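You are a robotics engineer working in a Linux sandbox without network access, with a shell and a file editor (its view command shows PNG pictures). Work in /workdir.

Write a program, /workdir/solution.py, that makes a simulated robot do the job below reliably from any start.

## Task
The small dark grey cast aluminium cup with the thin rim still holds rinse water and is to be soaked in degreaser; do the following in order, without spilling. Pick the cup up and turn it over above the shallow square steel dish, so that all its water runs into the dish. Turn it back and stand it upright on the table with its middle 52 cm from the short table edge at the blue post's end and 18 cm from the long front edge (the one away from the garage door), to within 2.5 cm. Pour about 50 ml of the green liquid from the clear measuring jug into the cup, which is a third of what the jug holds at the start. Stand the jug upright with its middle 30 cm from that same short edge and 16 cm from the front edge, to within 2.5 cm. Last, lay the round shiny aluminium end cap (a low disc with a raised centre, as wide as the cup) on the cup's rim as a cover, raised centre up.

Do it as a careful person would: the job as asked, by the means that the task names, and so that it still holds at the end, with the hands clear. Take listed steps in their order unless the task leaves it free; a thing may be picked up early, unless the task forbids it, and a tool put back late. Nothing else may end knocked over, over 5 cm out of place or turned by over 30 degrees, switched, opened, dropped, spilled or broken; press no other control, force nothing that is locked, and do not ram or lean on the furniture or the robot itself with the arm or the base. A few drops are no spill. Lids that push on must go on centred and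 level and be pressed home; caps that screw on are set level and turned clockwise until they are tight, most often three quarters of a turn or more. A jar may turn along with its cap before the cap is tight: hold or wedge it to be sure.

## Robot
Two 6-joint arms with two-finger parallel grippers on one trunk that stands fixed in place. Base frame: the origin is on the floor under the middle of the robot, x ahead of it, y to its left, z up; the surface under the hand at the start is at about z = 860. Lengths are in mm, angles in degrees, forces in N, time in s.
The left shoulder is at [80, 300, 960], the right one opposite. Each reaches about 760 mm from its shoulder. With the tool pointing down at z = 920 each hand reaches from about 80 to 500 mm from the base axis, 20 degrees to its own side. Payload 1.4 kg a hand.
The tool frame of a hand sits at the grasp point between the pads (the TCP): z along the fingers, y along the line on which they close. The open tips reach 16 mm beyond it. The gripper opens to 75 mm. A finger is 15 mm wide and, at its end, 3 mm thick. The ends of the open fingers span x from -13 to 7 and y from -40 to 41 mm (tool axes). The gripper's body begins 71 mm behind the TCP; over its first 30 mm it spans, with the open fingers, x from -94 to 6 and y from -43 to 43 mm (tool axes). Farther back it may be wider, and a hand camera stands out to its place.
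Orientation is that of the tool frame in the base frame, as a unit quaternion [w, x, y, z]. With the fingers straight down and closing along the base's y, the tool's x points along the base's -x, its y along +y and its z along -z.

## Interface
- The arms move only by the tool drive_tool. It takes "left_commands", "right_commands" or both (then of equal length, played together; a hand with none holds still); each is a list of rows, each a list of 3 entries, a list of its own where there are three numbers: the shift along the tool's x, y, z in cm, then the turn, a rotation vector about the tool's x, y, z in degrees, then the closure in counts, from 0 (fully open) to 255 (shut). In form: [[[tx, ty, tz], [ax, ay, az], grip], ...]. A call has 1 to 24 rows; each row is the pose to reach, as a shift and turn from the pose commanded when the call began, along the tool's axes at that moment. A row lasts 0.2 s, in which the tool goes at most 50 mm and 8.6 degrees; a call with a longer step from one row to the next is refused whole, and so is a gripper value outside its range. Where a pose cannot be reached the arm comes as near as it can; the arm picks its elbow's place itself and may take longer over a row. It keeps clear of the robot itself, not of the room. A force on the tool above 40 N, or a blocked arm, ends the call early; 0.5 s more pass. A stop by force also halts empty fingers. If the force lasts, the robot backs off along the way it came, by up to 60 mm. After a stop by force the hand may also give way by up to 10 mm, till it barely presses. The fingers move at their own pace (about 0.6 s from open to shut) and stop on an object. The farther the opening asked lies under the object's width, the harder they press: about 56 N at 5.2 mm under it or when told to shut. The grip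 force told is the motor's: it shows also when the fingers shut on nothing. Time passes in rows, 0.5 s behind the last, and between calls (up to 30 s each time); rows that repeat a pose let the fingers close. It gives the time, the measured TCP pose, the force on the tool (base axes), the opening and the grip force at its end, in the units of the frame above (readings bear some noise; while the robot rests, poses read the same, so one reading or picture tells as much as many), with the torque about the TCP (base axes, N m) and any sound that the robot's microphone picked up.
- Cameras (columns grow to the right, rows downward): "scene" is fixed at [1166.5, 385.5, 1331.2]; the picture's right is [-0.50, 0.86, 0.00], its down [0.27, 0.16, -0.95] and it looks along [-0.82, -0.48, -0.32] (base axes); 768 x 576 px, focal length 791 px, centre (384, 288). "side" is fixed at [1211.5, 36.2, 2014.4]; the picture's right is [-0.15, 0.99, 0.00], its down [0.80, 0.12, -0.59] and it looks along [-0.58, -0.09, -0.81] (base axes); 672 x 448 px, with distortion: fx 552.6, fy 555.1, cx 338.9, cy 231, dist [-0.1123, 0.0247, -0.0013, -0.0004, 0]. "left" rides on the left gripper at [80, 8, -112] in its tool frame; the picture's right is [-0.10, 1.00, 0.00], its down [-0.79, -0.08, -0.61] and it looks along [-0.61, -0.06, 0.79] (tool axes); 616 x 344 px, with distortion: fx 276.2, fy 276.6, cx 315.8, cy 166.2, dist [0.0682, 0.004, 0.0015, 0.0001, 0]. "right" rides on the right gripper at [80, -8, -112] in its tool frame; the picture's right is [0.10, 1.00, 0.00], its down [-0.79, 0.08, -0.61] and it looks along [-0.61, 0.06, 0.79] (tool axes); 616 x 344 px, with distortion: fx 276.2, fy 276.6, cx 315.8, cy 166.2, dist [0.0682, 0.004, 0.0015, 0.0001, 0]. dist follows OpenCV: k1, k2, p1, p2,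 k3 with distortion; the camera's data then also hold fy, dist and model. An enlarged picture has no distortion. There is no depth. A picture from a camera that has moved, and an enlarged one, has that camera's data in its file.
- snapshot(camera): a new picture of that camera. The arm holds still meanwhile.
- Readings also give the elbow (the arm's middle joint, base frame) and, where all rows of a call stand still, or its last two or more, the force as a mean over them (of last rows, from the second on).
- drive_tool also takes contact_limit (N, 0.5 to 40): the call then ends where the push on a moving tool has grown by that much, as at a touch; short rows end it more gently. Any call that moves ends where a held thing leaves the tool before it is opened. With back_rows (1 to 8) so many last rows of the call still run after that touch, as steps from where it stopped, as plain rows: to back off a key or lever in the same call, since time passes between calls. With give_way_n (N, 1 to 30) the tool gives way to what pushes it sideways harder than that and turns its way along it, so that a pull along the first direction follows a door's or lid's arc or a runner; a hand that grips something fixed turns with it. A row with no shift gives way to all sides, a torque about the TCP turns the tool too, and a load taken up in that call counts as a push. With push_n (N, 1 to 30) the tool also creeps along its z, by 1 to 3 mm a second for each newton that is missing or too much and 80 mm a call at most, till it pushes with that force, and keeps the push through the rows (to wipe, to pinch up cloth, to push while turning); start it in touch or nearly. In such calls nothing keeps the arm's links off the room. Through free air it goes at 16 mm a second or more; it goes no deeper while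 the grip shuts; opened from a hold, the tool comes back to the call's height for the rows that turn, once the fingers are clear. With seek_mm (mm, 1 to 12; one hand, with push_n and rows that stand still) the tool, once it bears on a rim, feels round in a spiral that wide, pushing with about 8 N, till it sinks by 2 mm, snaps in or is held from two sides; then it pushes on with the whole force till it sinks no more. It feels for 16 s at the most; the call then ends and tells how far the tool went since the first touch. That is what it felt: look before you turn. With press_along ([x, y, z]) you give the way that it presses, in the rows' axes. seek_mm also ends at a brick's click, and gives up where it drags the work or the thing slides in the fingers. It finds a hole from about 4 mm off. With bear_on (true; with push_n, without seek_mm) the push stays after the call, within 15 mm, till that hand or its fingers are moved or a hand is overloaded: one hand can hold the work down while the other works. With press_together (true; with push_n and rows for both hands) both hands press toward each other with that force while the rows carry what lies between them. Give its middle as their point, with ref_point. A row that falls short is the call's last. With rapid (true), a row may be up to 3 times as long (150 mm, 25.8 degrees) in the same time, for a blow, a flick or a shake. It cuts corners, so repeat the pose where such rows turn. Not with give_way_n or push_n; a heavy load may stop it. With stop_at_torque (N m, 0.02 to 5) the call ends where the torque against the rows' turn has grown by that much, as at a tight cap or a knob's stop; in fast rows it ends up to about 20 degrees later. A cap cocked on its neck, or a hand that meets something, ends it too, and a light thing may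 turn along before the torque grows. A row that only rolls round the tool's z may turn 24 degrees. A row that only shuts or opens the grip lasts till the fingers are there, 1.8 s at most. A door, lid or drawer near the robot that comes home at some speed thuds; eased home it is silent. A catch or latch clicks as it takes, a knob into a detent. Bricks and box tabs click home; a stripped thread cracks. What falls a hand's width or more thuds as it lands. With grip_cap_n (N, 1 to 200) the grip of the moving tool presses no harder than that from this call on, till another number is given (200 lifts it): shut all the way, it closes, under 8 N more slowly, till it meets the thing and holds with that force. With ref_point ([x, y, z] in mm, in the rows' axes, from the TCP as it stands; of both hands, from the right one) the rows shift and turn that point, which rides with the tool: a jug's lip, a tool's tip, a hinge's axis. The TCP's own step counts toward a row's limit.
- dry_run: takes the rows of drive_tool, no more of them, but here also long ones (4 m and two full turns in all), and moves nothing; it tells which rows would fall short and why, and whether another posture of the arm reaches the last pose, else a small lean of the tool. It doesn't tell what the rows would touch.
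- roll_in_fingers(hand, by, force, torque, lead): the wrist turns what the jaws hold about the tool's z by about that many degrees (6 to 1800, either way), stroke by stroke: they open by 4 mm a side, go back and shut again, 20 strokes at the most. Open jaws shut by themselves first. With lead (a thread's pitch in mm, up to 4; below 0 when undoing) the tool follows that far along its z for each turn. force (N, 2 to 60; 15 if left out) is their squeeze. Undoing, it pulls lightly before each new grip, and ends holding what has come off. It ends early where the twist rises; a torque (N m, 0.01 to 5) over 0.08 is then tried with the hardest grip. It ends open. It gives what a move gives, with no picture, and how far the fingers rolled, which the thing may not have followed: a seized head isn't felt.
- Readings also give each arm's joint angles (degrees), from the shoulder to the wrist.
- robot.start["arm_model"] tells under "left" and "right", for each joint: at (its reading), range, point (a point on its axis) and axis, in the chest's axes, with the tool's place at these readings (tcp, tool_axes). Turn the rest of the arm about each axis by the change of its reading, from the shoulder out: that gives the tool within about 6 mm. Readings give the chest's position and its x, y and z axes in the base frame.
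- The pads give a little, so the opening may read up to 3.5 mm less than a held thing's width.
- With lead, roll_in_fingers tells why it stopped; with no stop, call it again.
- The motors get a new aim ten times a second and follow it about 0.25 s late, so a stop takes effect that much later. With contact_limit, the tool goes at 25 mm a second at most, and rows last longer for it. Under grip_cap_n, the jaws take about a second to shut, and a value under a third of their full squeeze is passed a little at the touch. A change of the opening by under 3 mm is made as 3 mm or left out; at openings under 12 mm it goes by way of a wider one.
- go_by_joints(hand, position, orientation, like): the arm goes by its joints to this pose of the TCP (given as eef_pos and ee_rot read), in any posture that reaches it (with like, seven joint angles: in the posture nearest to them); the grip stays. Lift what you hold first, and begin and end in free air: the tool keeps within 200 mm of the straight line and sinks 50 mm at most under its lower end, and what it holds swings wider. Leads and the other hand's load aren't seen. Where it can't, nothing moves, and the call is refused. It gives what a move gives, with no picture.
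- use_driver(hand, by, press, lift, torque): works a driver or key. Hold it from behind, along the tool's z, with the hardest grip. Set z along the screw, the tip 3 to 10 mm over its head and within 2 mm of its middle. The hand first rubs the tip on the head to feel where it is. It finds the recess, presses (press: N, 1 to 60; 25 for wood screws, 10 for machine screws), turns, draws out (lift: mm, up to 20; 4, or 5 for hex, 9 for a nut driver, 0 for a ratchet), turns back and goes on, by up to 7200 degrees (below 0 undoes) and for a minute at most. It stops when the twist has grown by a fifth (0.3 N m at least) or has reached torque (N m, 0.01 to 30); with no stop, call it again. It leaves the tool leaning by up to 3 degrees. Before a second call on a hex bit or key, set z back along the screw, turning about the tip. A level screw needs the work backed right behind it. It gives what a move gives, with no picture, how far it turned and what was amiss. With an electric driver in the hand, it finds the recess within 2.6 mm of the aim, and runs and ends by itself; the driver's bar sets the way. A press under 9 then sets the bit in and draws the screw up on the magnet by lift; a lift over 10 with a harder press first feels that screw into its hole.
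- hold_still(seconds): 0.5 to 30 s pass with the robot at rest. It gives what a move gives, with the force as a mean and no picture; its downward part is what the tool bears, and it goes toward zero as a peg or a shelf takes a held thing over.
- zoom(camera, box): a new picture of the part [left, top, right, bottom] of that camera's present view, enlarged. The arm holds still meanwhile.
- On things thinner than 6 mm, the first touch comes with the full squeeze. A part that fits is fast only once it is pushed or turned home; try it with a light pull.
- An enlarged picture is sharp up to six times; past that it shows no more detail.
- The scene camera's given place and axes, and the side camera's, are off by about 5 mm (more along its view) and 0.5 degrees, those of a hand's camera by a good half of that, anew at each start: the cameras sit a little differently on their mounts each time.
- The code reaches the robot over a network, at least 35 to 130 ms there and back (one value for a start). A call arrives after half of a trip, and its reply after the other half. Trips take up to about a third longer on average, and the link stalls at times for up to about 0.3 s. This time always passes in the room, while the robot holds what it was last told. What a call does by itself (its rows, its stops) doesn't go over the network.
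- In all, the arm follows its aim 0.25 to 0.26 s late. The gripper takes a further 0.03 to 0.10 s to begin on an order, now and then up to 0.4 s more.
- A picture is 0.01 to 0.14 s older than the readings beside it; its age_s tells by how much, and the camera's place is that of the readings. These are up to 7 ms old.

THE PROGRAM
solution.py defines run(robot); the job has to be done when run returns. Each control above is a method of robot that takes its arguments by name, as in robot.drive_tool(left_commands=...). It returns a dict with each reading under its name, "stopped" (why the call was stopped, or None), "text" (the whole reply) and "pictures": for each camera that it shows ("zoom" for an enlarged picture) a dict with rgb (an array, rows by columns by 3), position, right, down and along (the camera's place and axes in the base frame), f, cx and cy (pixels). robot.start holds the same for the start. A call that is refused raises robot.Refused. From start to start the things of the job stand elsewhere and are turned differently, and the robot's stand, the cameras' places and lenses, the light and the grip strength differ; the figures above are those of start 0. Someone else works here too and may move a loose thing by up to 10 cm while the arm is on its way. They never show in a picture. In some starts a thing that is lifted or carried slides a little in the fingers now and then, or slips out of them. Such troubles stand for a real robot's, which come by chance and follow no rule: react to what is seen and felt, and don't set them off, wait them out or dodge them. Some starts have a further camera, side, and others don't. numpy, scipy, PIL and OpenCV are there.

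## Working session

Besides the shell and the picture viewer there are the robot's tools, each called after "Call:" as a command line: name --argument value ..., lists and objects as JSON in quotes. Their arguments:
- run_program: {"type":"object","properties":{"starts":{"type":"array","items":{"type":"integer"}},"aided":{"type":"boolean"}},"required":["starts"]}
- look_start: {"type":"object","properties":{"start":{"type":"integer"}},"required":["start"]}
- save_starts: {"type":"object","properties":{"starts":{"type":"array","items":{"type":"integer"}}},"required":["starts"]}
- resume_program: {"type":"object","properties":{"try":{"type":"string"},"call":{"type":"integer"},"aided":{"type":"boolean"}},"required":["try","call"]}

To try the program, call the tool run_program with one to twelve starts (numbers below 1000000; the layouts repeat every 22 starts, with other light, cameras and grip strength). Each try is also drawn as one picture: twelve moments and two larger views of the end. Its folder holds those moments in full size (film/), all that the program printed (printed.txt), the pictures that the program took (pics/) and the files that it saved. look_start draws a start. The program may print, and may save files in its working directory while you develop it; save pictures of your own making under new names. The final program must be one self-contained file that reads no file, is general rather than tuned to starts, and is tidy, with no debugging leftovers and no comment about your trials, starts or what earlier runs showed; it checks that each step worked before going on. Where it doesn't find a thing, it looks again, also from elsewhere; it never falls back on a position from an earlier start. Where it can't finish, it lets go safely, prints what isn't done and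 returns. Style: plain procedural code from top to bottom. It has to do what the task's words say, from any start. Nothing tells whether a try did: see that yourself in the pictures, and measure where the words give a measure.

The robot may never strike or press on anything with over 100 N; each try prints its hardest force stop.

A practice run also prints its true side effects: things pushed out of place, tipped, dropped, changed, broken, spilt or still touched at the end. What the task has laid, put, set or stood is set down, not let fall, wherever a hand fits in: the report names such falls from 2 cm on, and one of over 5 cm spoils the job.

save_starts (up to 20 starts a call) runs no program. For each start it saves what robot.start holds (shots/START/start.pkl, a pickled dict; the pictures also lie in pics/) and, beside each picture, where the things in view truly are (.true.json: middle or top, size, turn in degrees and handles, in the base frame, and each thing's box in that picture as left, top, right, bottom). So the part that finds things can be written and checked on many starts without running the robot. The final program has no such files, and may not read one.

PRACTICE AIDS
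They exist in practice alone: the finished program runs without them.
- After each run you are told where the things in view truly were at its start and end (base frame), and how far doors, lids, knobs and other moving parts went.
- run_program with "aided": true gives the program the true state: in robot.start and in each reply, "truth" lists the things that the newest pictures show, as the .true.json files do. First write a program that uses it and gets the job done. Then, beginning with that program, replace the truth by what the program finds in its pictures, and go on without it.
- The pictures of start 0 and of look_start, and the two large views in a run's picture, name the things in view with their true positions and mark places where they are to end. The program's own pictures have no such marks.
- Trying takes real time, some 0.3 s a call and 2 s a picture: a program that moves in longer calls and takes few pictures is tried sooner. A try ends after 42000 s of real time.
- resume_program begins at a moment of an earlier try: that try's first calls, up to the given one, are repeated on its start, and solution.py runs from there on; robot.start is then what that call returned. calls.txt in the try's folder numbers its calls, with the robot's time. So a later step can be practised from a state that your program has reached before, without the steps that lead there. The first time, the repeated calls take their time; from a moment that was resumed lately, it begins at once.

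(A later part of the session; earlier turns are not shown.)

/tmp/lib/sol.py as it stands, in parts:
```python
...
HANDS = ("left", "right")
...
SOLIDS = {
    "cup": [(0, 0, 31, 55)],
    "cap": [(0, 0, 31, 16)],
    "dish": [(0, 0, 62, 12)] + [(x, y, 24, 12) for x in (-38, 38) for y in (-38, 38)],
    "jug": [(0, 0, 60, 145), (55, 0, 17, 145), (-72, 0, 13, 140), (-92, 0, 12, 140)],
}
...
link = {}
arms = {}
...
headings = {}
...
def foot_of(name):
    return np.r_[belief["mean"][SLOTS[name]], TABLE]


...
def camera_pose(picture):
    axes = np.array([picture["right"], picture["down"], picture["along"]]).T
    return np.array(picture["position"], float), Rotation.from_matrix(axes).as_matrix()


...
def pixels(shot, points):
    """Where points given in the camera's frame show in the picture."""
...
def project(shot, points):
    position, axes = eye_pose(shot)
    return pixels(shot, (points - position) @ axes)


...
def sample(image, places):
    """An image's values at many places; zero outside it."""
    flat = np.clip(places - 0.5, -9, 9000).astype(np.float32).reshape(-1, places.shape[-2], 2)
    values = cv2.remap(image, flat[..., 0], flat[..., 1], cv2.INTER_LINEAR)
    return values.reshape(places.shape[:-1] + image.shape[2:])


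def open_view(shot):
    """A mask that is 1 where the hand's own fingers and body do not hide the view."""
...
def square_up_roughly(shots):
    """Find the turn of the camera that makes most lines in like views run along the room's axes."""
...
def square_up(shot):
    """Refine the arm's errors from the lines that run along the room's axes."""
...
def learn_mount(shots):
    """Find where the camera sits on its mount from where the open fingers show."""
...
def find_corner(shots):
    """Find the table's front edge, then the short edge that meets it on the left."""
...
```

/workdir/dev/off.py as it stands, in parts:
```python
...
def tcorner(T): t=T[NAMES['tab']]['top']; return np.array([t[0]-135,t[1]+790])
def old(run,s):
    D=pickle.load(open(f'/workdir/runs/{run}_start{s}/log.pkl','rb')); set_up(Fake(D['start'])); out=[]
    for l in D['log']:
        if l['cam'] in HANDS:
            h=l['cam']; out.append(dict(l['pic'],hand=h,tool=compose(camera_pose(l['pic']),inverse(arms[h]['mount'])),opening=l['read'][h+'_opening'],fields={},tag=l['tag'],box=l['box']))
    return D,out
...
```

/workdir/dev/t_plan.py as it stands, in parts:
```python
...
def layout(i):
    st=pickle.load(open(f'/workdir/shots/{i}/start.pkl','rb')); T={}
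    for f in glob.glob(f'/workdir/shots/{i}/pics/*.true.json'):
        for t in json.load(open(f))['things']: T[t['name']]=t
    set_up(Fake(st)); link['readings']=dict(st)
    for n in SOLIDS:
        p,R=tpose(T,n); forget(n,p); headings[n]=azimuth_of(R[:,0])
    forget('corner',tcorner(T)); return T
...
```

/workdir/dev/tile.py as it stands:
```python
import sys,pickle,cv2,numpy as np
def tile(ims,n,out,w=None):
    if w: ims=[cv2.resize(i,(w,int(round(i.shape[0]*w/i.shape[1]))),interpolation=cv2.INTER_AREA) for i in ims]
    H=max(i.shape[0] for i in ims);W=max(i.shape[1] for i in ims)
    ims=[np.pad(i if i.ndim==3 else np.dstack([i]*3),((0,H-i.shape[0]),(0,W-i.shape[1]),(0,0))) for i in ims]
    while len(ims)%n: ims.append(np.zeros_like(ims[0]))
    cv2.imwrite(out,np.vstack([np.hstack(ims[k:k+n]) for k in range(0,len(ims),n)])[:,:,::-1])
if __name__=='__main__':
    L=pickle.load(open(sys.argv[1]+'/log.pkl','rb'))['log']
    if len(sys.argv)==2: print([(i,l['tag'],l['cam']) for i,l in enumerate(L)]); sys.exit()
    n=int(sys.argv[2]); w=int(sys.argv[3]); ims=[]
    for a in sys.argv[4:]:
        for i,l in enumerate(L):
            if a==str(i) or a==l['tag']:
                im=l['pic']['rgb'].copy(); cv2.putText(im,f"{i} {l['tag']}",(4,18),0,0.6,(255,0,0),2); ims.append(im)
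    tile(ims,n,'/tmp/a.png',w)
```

```bash
cd /workdir/dev; cat > t_ortho.py <<'E'
from off import *
ims=[]
for s in (18,16):
    D,shots=old('005',s); T=D['truth']; sv=[k for k in shots if k['tag']=='survey']
    for h in HANDS:
        a=[k for k in sv if k['hand']==h]
        square_up_roughly(a); learn_mount(a)
        for k in a: square_up(k)
    find_corner(sv); m,e=link['marks']; c=tcorner(T); print(s,c,[(i+200,round(m[i],2)) for i in range(1,499) if m[i]>0.25 and m[i]>=m[i-1] and m[i]>=m[i+1]])
    for k in [sv[i] for i in (0,2,8,3,7)]:
        g=np.stack(np.meshgrid(np.arange(800,150,-2.),np.arange(700,-500,-2.),indexing='ij'),-1); P=np.dstack([g,np.full(g.shape[:2],860.)])
        im=sample(k['rgb'],project(k,P)); v=sample(open_view(k),project(k,P)); im[v<0.5]//=3
        cv2.drawMarker(im,(int((700-c[1])/2),int((800-c[0])/2)),(255,0,0),0,20); ims.append(im)
tile(ims,3,'/tmp/a.png')
E
python t_ortho.py
```

```text
18 [340. 570.] [(256, np.float64(0.26)), (341, np.float64(0.5)), (345, np.float64(0.36)), (627, np.float64(0.5)), (654, np.float64(0.51))]
16 [490. 520.] [(302, np.float64(0.26)), (492, np.float64(0.7))]
```

View /tmp/a.png

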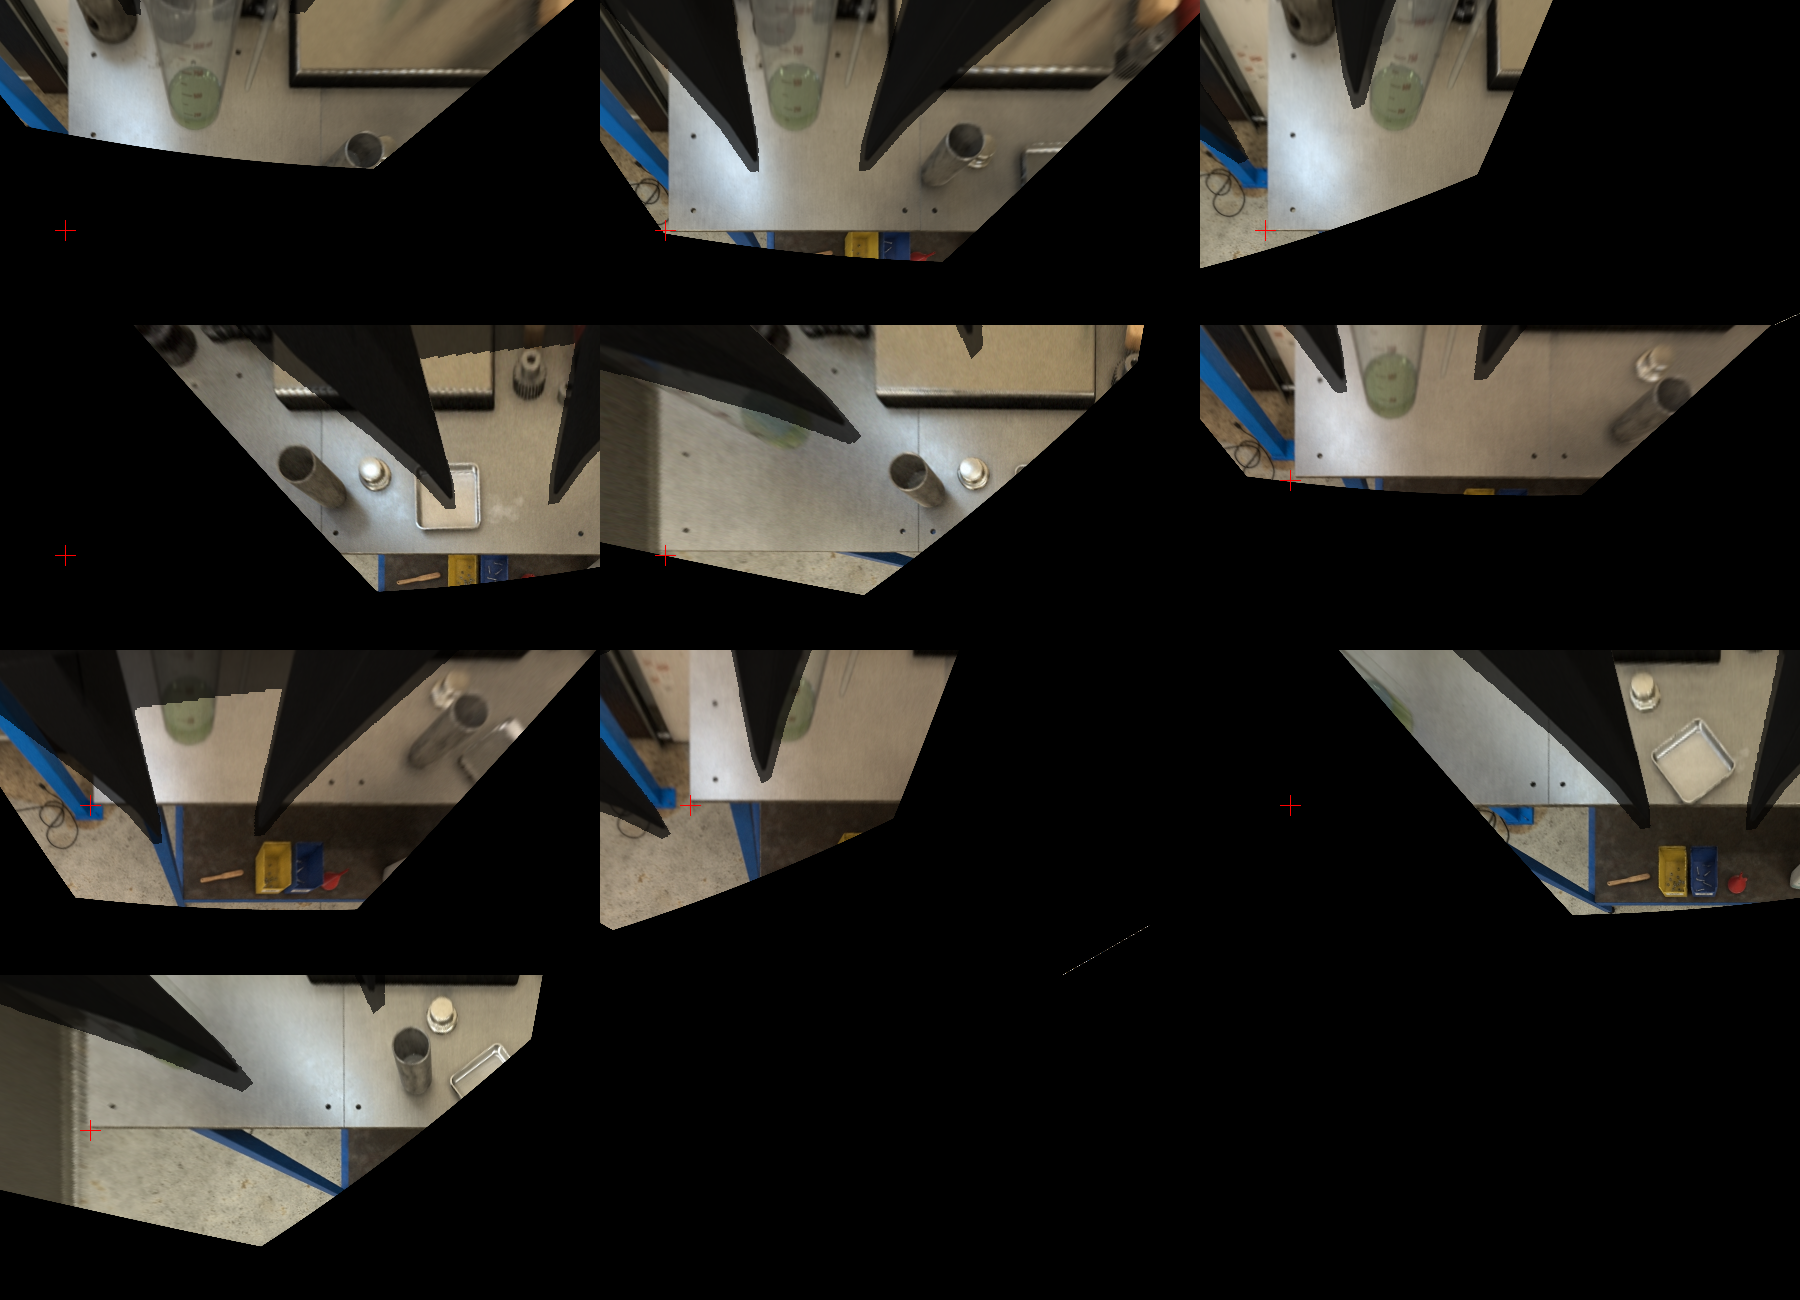

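```bash
cd /workdir/dev; grep -E "jug p|open |shut|  up|down|free" ../runs/011_start3/dev.txt | tail -18 | cut -c1-230; python show.py 009_start2
```

```text
[221 239.5]   tip 0 open 9.00 tilt 4 est 1.64 centre in tool [14.3, 78.5, -5.2] handle [2.7, -1.5, -4.7] z 1028.00 yaw -124.00
[223 244.8]   tip 55 open 9.00 tilt 55 est 52.91 centre in tool [15.0, 76.8, -3.6] handle [3.5, -3.3, -2.9] z 1010.00 yaw -123.00
[225 250.1]   tip 0 open 9.00 tilt 4 est 1.65 centre in tool [14.5, 77.8, -4.9] handle [2.9, -2.1, -4.2] z 1027.00 yaw -124.00
[230 258.5]   down open 8.80 tilt 3 est 1.88 centre in tool [12.8, 80.8, -5.5] handle [2.4, 0.5, -5.3] z 936.00 yaw -87.00
[232 260.0]   free open 29.80 tilt 0 est  centre in tool [22.9, 74.8, -1.8] handle [13.5, -5.6, 7.0] z 932.00 yaw -81.00
[249 276.9] jug p62 h62 d-6 left tcp [525.7, 194.1, 920.9] err [-0.3, -0.2, -1.1] [0.0, 0.2, -0.4] slack [0.1, 0.7, -0.7, -0.3, 0.2, -0.0] F [-3.9, 0.5, 0.2] T [0.05, 0.03, 0.04] open 29.80 0.10
[250 276.9]   open open 29.80 tilt 0 est  centre in tool [-10.3, 80.8, -4.0] handle [-18.4, 0.4, -6.0] z 932.00 yaw -79.00
[252 278.4]   shut open 9.60 tilt 0 est 0.00 centre in tool [-9.4, 78.7, -4.1] handle [-18.2, -0.6, -6.4] z 933.00 yaw -79.00
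[257 282.9]   up open 9.60 tilt 2 est 1.09 centre in tool [-6.2, 79.6, -2.5] handle [-16.9, -1.0, -5.5] z 947.00 yaw -79.00
[259 287.8]   high open 9.60 tilt 4 est 2.18 centre in tool [-6.3, 77.4, -2.3] handle [-17.3, -3.3, -5.1] z 1022.00 yaw -124.00
[261 291.1]   tip 30 open 9.60 tilt 31 est 28.51 centre in tool [-6.2, 77.3, -2.5] handle [-17.0, -3.4, -4.6] z 1010.00 yaw -123.00
[263 294.0]   tip 55 open 9.60 tilt 54 est 52.13 centre in tool [-5.9, 77.2, -1.7] handle [-16.9, -2.7, -3.4] z 1001.00 yaw -122.00
[265 296.9]   tip 30 open 9.60 tilt 32 est 29.55 centre in tool [-5.6, 78.5, -2.3] handle [-17.4, -1.5, -5.4] z 1007.00 yaw -123.00
[267 300.2]   tip 0 open 9.60 tilt 4 est 2.29 centre in tool [-5.2, 79.5, -2.8] handle [-16.5, -1.3, -5.3] z 1025.00 yaw -124.00
[269 305.6]   tip 55 open 9.60 tilt 54 est 52.08 centre in tool [-5.1, 77.4, -1.6] handle [-17.0, -2.7, -4.5] z 1000.00 yaw -122.00
[271 310.9]   tip 0 open 9.60 tilt 4 est 2.26 centre in tool [-5.3, 78.7, -3.3] handle [-16.7, -0.7, -5.8] z 1024.00 yaw -124.00
[277 321.0]   down open 9.60 tilt 3 est 1.52 centre in tool [-7.7, 80.7, -3.1] handle [-17.9, 0.3, -6.2] z 936.00 yaw -79.00
[279 322.5]   free open 29.60 tilt 0 est  centre in tool [-0.1, 79.7, 0.9] handle [-8.3, -0.9, -0.2] z 932.00 yaw -79.00
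0:run/tsurvey/shoot 1:run/tsurvey/shoot 2:run/tsurvey/shoot 3:run/tsurvey/shoot 4:run/tsurvey/shoot 5:run/tsurvey/shoot 6:sight/look/shoot 7:sight/enlarge/shoot 8:sight/look/shoot 9:sight/enlarge/shoot 10:check_seat/look/shoot 11:check_seat/look/shoot 12:run/look/shoot 13:emptyscene 14:run/look/shoot 15:emptyscene 16:run/look/shoot 17:emptyscene 18:run/look/shoot 19:emptyscene 20:run/look/shoot 21:emptyscene 22:run/look/shoot 23:check_seat/look/shoot 24:check_seat/look/shoot 25:sight/look/shoot 26:sight/enlarge/shoot 27:sight/look/shoot 28:sight/enlarge/shoot 29:sight/look/shoot 30:sight/enlarge/shoot 31:sight/look/shoot 32:sight/enlarge/shoot 33:check_seat/look/shoot 34:check_seat/look/shoot 35:check_seat/look/shoot 36:run/look/shoot 37:pourscene 38:run/look/shoot 39:pourscene 40:run/look/shoot 41:pourscene 42:run/look/shoot 43:pourscene 44:run/look/shoot 45:pourscene 46:run/look/shoot 47:pourscene 48:run/look/shoot 49:pourscene 50:check_seat/look/shoot 51:check_seat/look/shoot 52:sight/look/shoot 53:sight/enlarge/shoot 54:endscene 55:endside 56:sight/look/shoot 57:sight/enlarge/shoot 58:sight/look/shoot 59:sight/enlarge/shoot 60:sight/look/shoot 61:sight/enlarge/shoot 62:check_seat/look/shoot
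```

```bash
cd /workdir/dev; python show.py 009_start2 3 616 56 57 55 53 43 47
```

```text
(no output)
```

View /tmp/a.png

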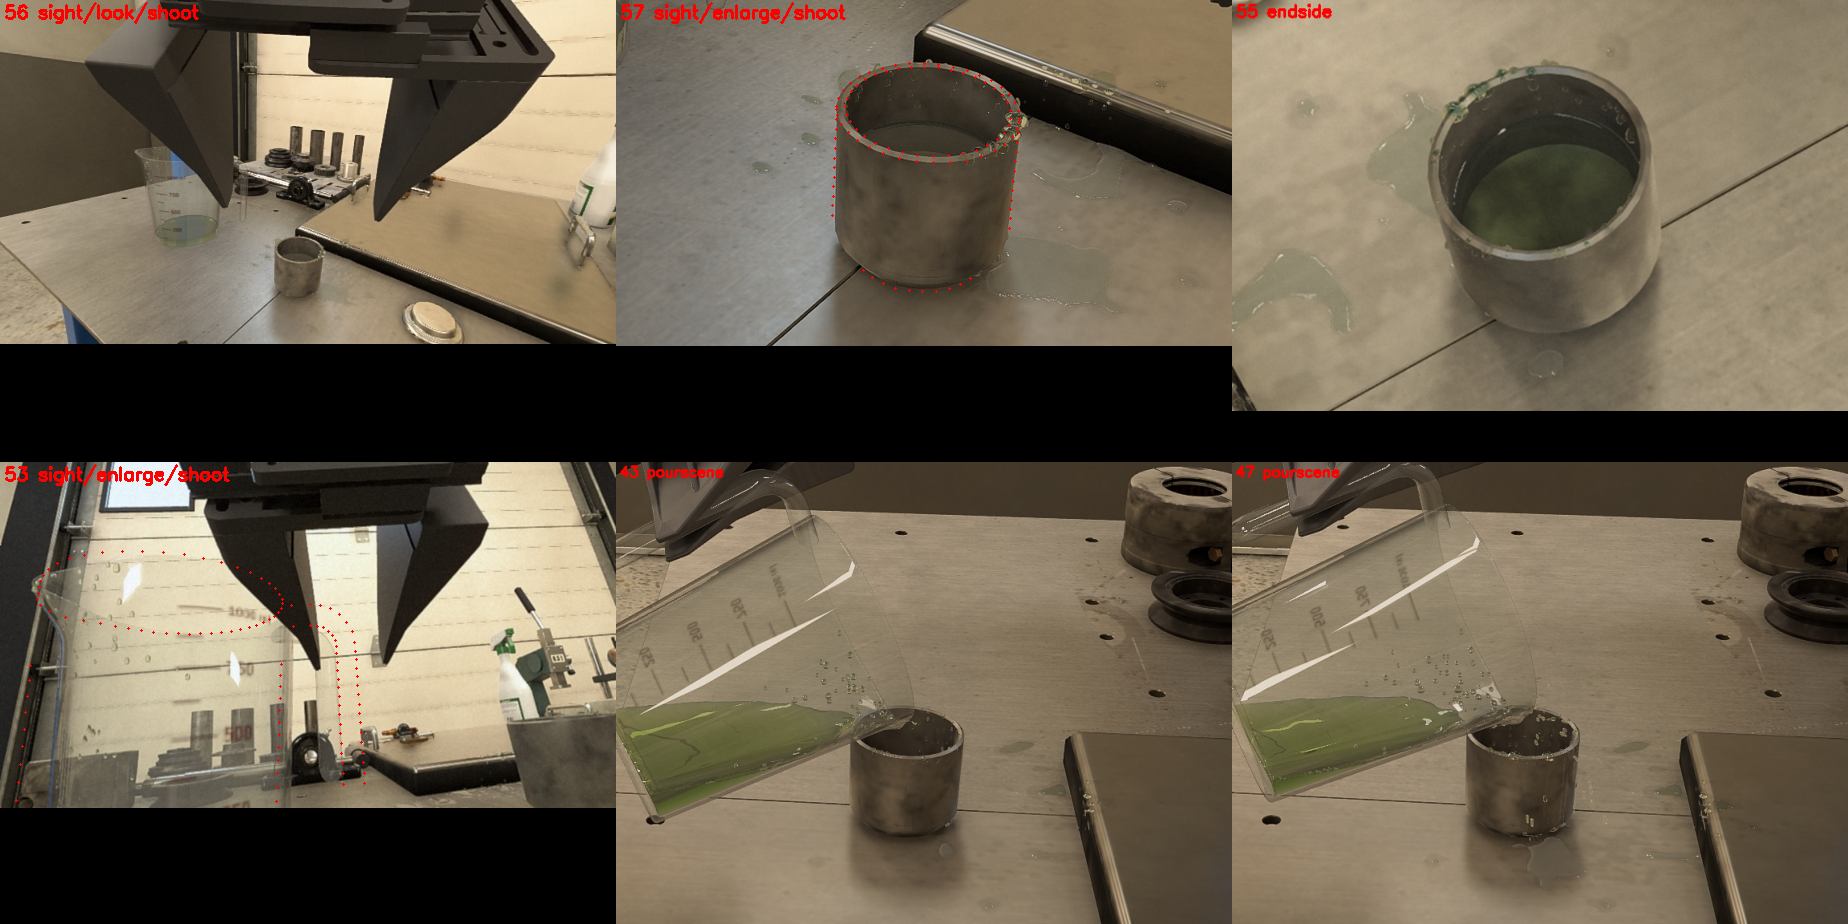

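```bash
cd /workdir/dev; python - <<'E'
from t_plan import *
ims=[]
for i in range(22):
    T=layout(i); c=foot_of('corner')
    print(i,c[:2],*[f"{n} {(foot_of(n)-c)[:2].round().astype(int)} {headings[n]:.0f}" if n in('jug','dish') else f"{n} {(foot_of(n)-c)[:2].round().astype(int)}" for n in SOLIDS])
for i in range(0,40,2):
    T=layout(i); p=link['robot'].start['pictures']['scene']; P,R=camera_pose(p); v=(foot_of('jug')+20*Z-P)@R; uv=pixels(p,v); s=75*p['f']/v[2]
    M=np.array([[150/s,0,150-uv[0]*150/s],[0,150/s,110-uv[1]*150/s]]); ims.append(cv2.warpAffine(p['rgb'],M,(300,220),flags=cv2.INTER_CUBIC))
tile(ims,5,'/tmp/a.png')
print(arms['left']['range'],arms['left']['mount'][0])
E
grep -E "dish" ../runs/011_start3/*.txt | head -5 | cut -c1-300
```

```text
0 [390. 470.] cup [ 224 -528] cap [ 250 -620] dish [ 132 -768] -68 jug [ 188 -361] 90
1 [390. 570.] cup [ 197 -467] cap [ 205 -743] dish [  62 -702] 89 jug [ 185 -215] 90
2 [390. 520.] cup [  69 -474] cap [ 221 -680] dish [  62 -721] 3 jug [ 238 -280] 90
3 [340. 520.] cup [ 218 -507] cap [ 250 -620] dish [ 118 -707] -40 jug [ 148 -218] 90
4 [340. 570.] cup [ 164 -583] cap [ 250 -620] dish [ 158 -823] 97 jug [ 259 -219] 90
5 [390. 520.] cup [  99 -560] cap [ 231 -674] dish [  87 -702] -62 jug [ 146 -284] 90
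6 [440. 570.] cup [ 137 -590] cap [ 250 -620] dish [ 102 -745] 97 jug [ 240 -198] 90
7 [390. 570.] cup [ 219 -504] cap [ 250 -620] dish [  88 -734] -53 jug [ 143 -240] 90
8 [340. 520.] cup [ 117 -485] cap [ 250 -620] dish [ 161 -740] 9 jug [  64 -317] 90
9 [390. 470.] cup [ 159 -501] cap [ 250 -620] dish [ 177 -866] -175 jug [ 203 -304] 90
10 [390. 520.] cup [  49 -572] cap [ 138 -605] dish [  98 -757] -168 jug [ 107 -299] 90
11 [390. 470.] cup [  87 -582] cap [ 223 -634] dish [ 121 -843] -173 jug [ 125 -263] 90
12 [440. 570.] cup [ 140 -582] cap [ 250 -620] dish [ 190 -767] 0 jug [ 243 -299] 90
13 [390. 570.] cup [ 108 -498] cap [ 250 -620] dish [  73 -725] 43 jug [ 205 -183] 90
14 [440. 570.] cup [  87 -509] cap [ 250 -620] dish [  65 -719] -121 jug [ 121 -300] 90
15 [390. 470.] cup [ 118 -515] cap [ 250 -620] dish [  77 -752] -40 jug [ 251 -261] 90
16 [490. 520.] cup [  90 -657] cap [ 213 -707] dish [  71 -804] -143 jug [ 157 -196] 90
17 [440. 470.] cup [ 123 -513] cap [ 183 -635] dish [  60 -805] -44 jug [ 125 -335] 90
18 [340. 570.] cup [ 114 -538] cap [ 152 -622] dish [ 103 -768] 92 jug [ 244 -259] 90
19 [440. 520.] cup [ 115 -479] cap [ 250 -620] dish [  58 -771] -81 jug [ 225 -248] 90
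20 [390. 470.] cup [  38 -597] cap [ 250 -620] dish [ 119 -770] -5 jug [ 122 -367] 90
21 [390. 520.] cup [  36 -543] cap [ 188 -608] dish [ 133 -841] 49 jug [ 166 -194] 90
[[-148.  173.]
 [ -88.  118.]
 [   2.  175.]
 [ -88.   88.]
 [ -88.   88.]
 [-118.  118.]] [  80.38    7.79 -111.95]
```

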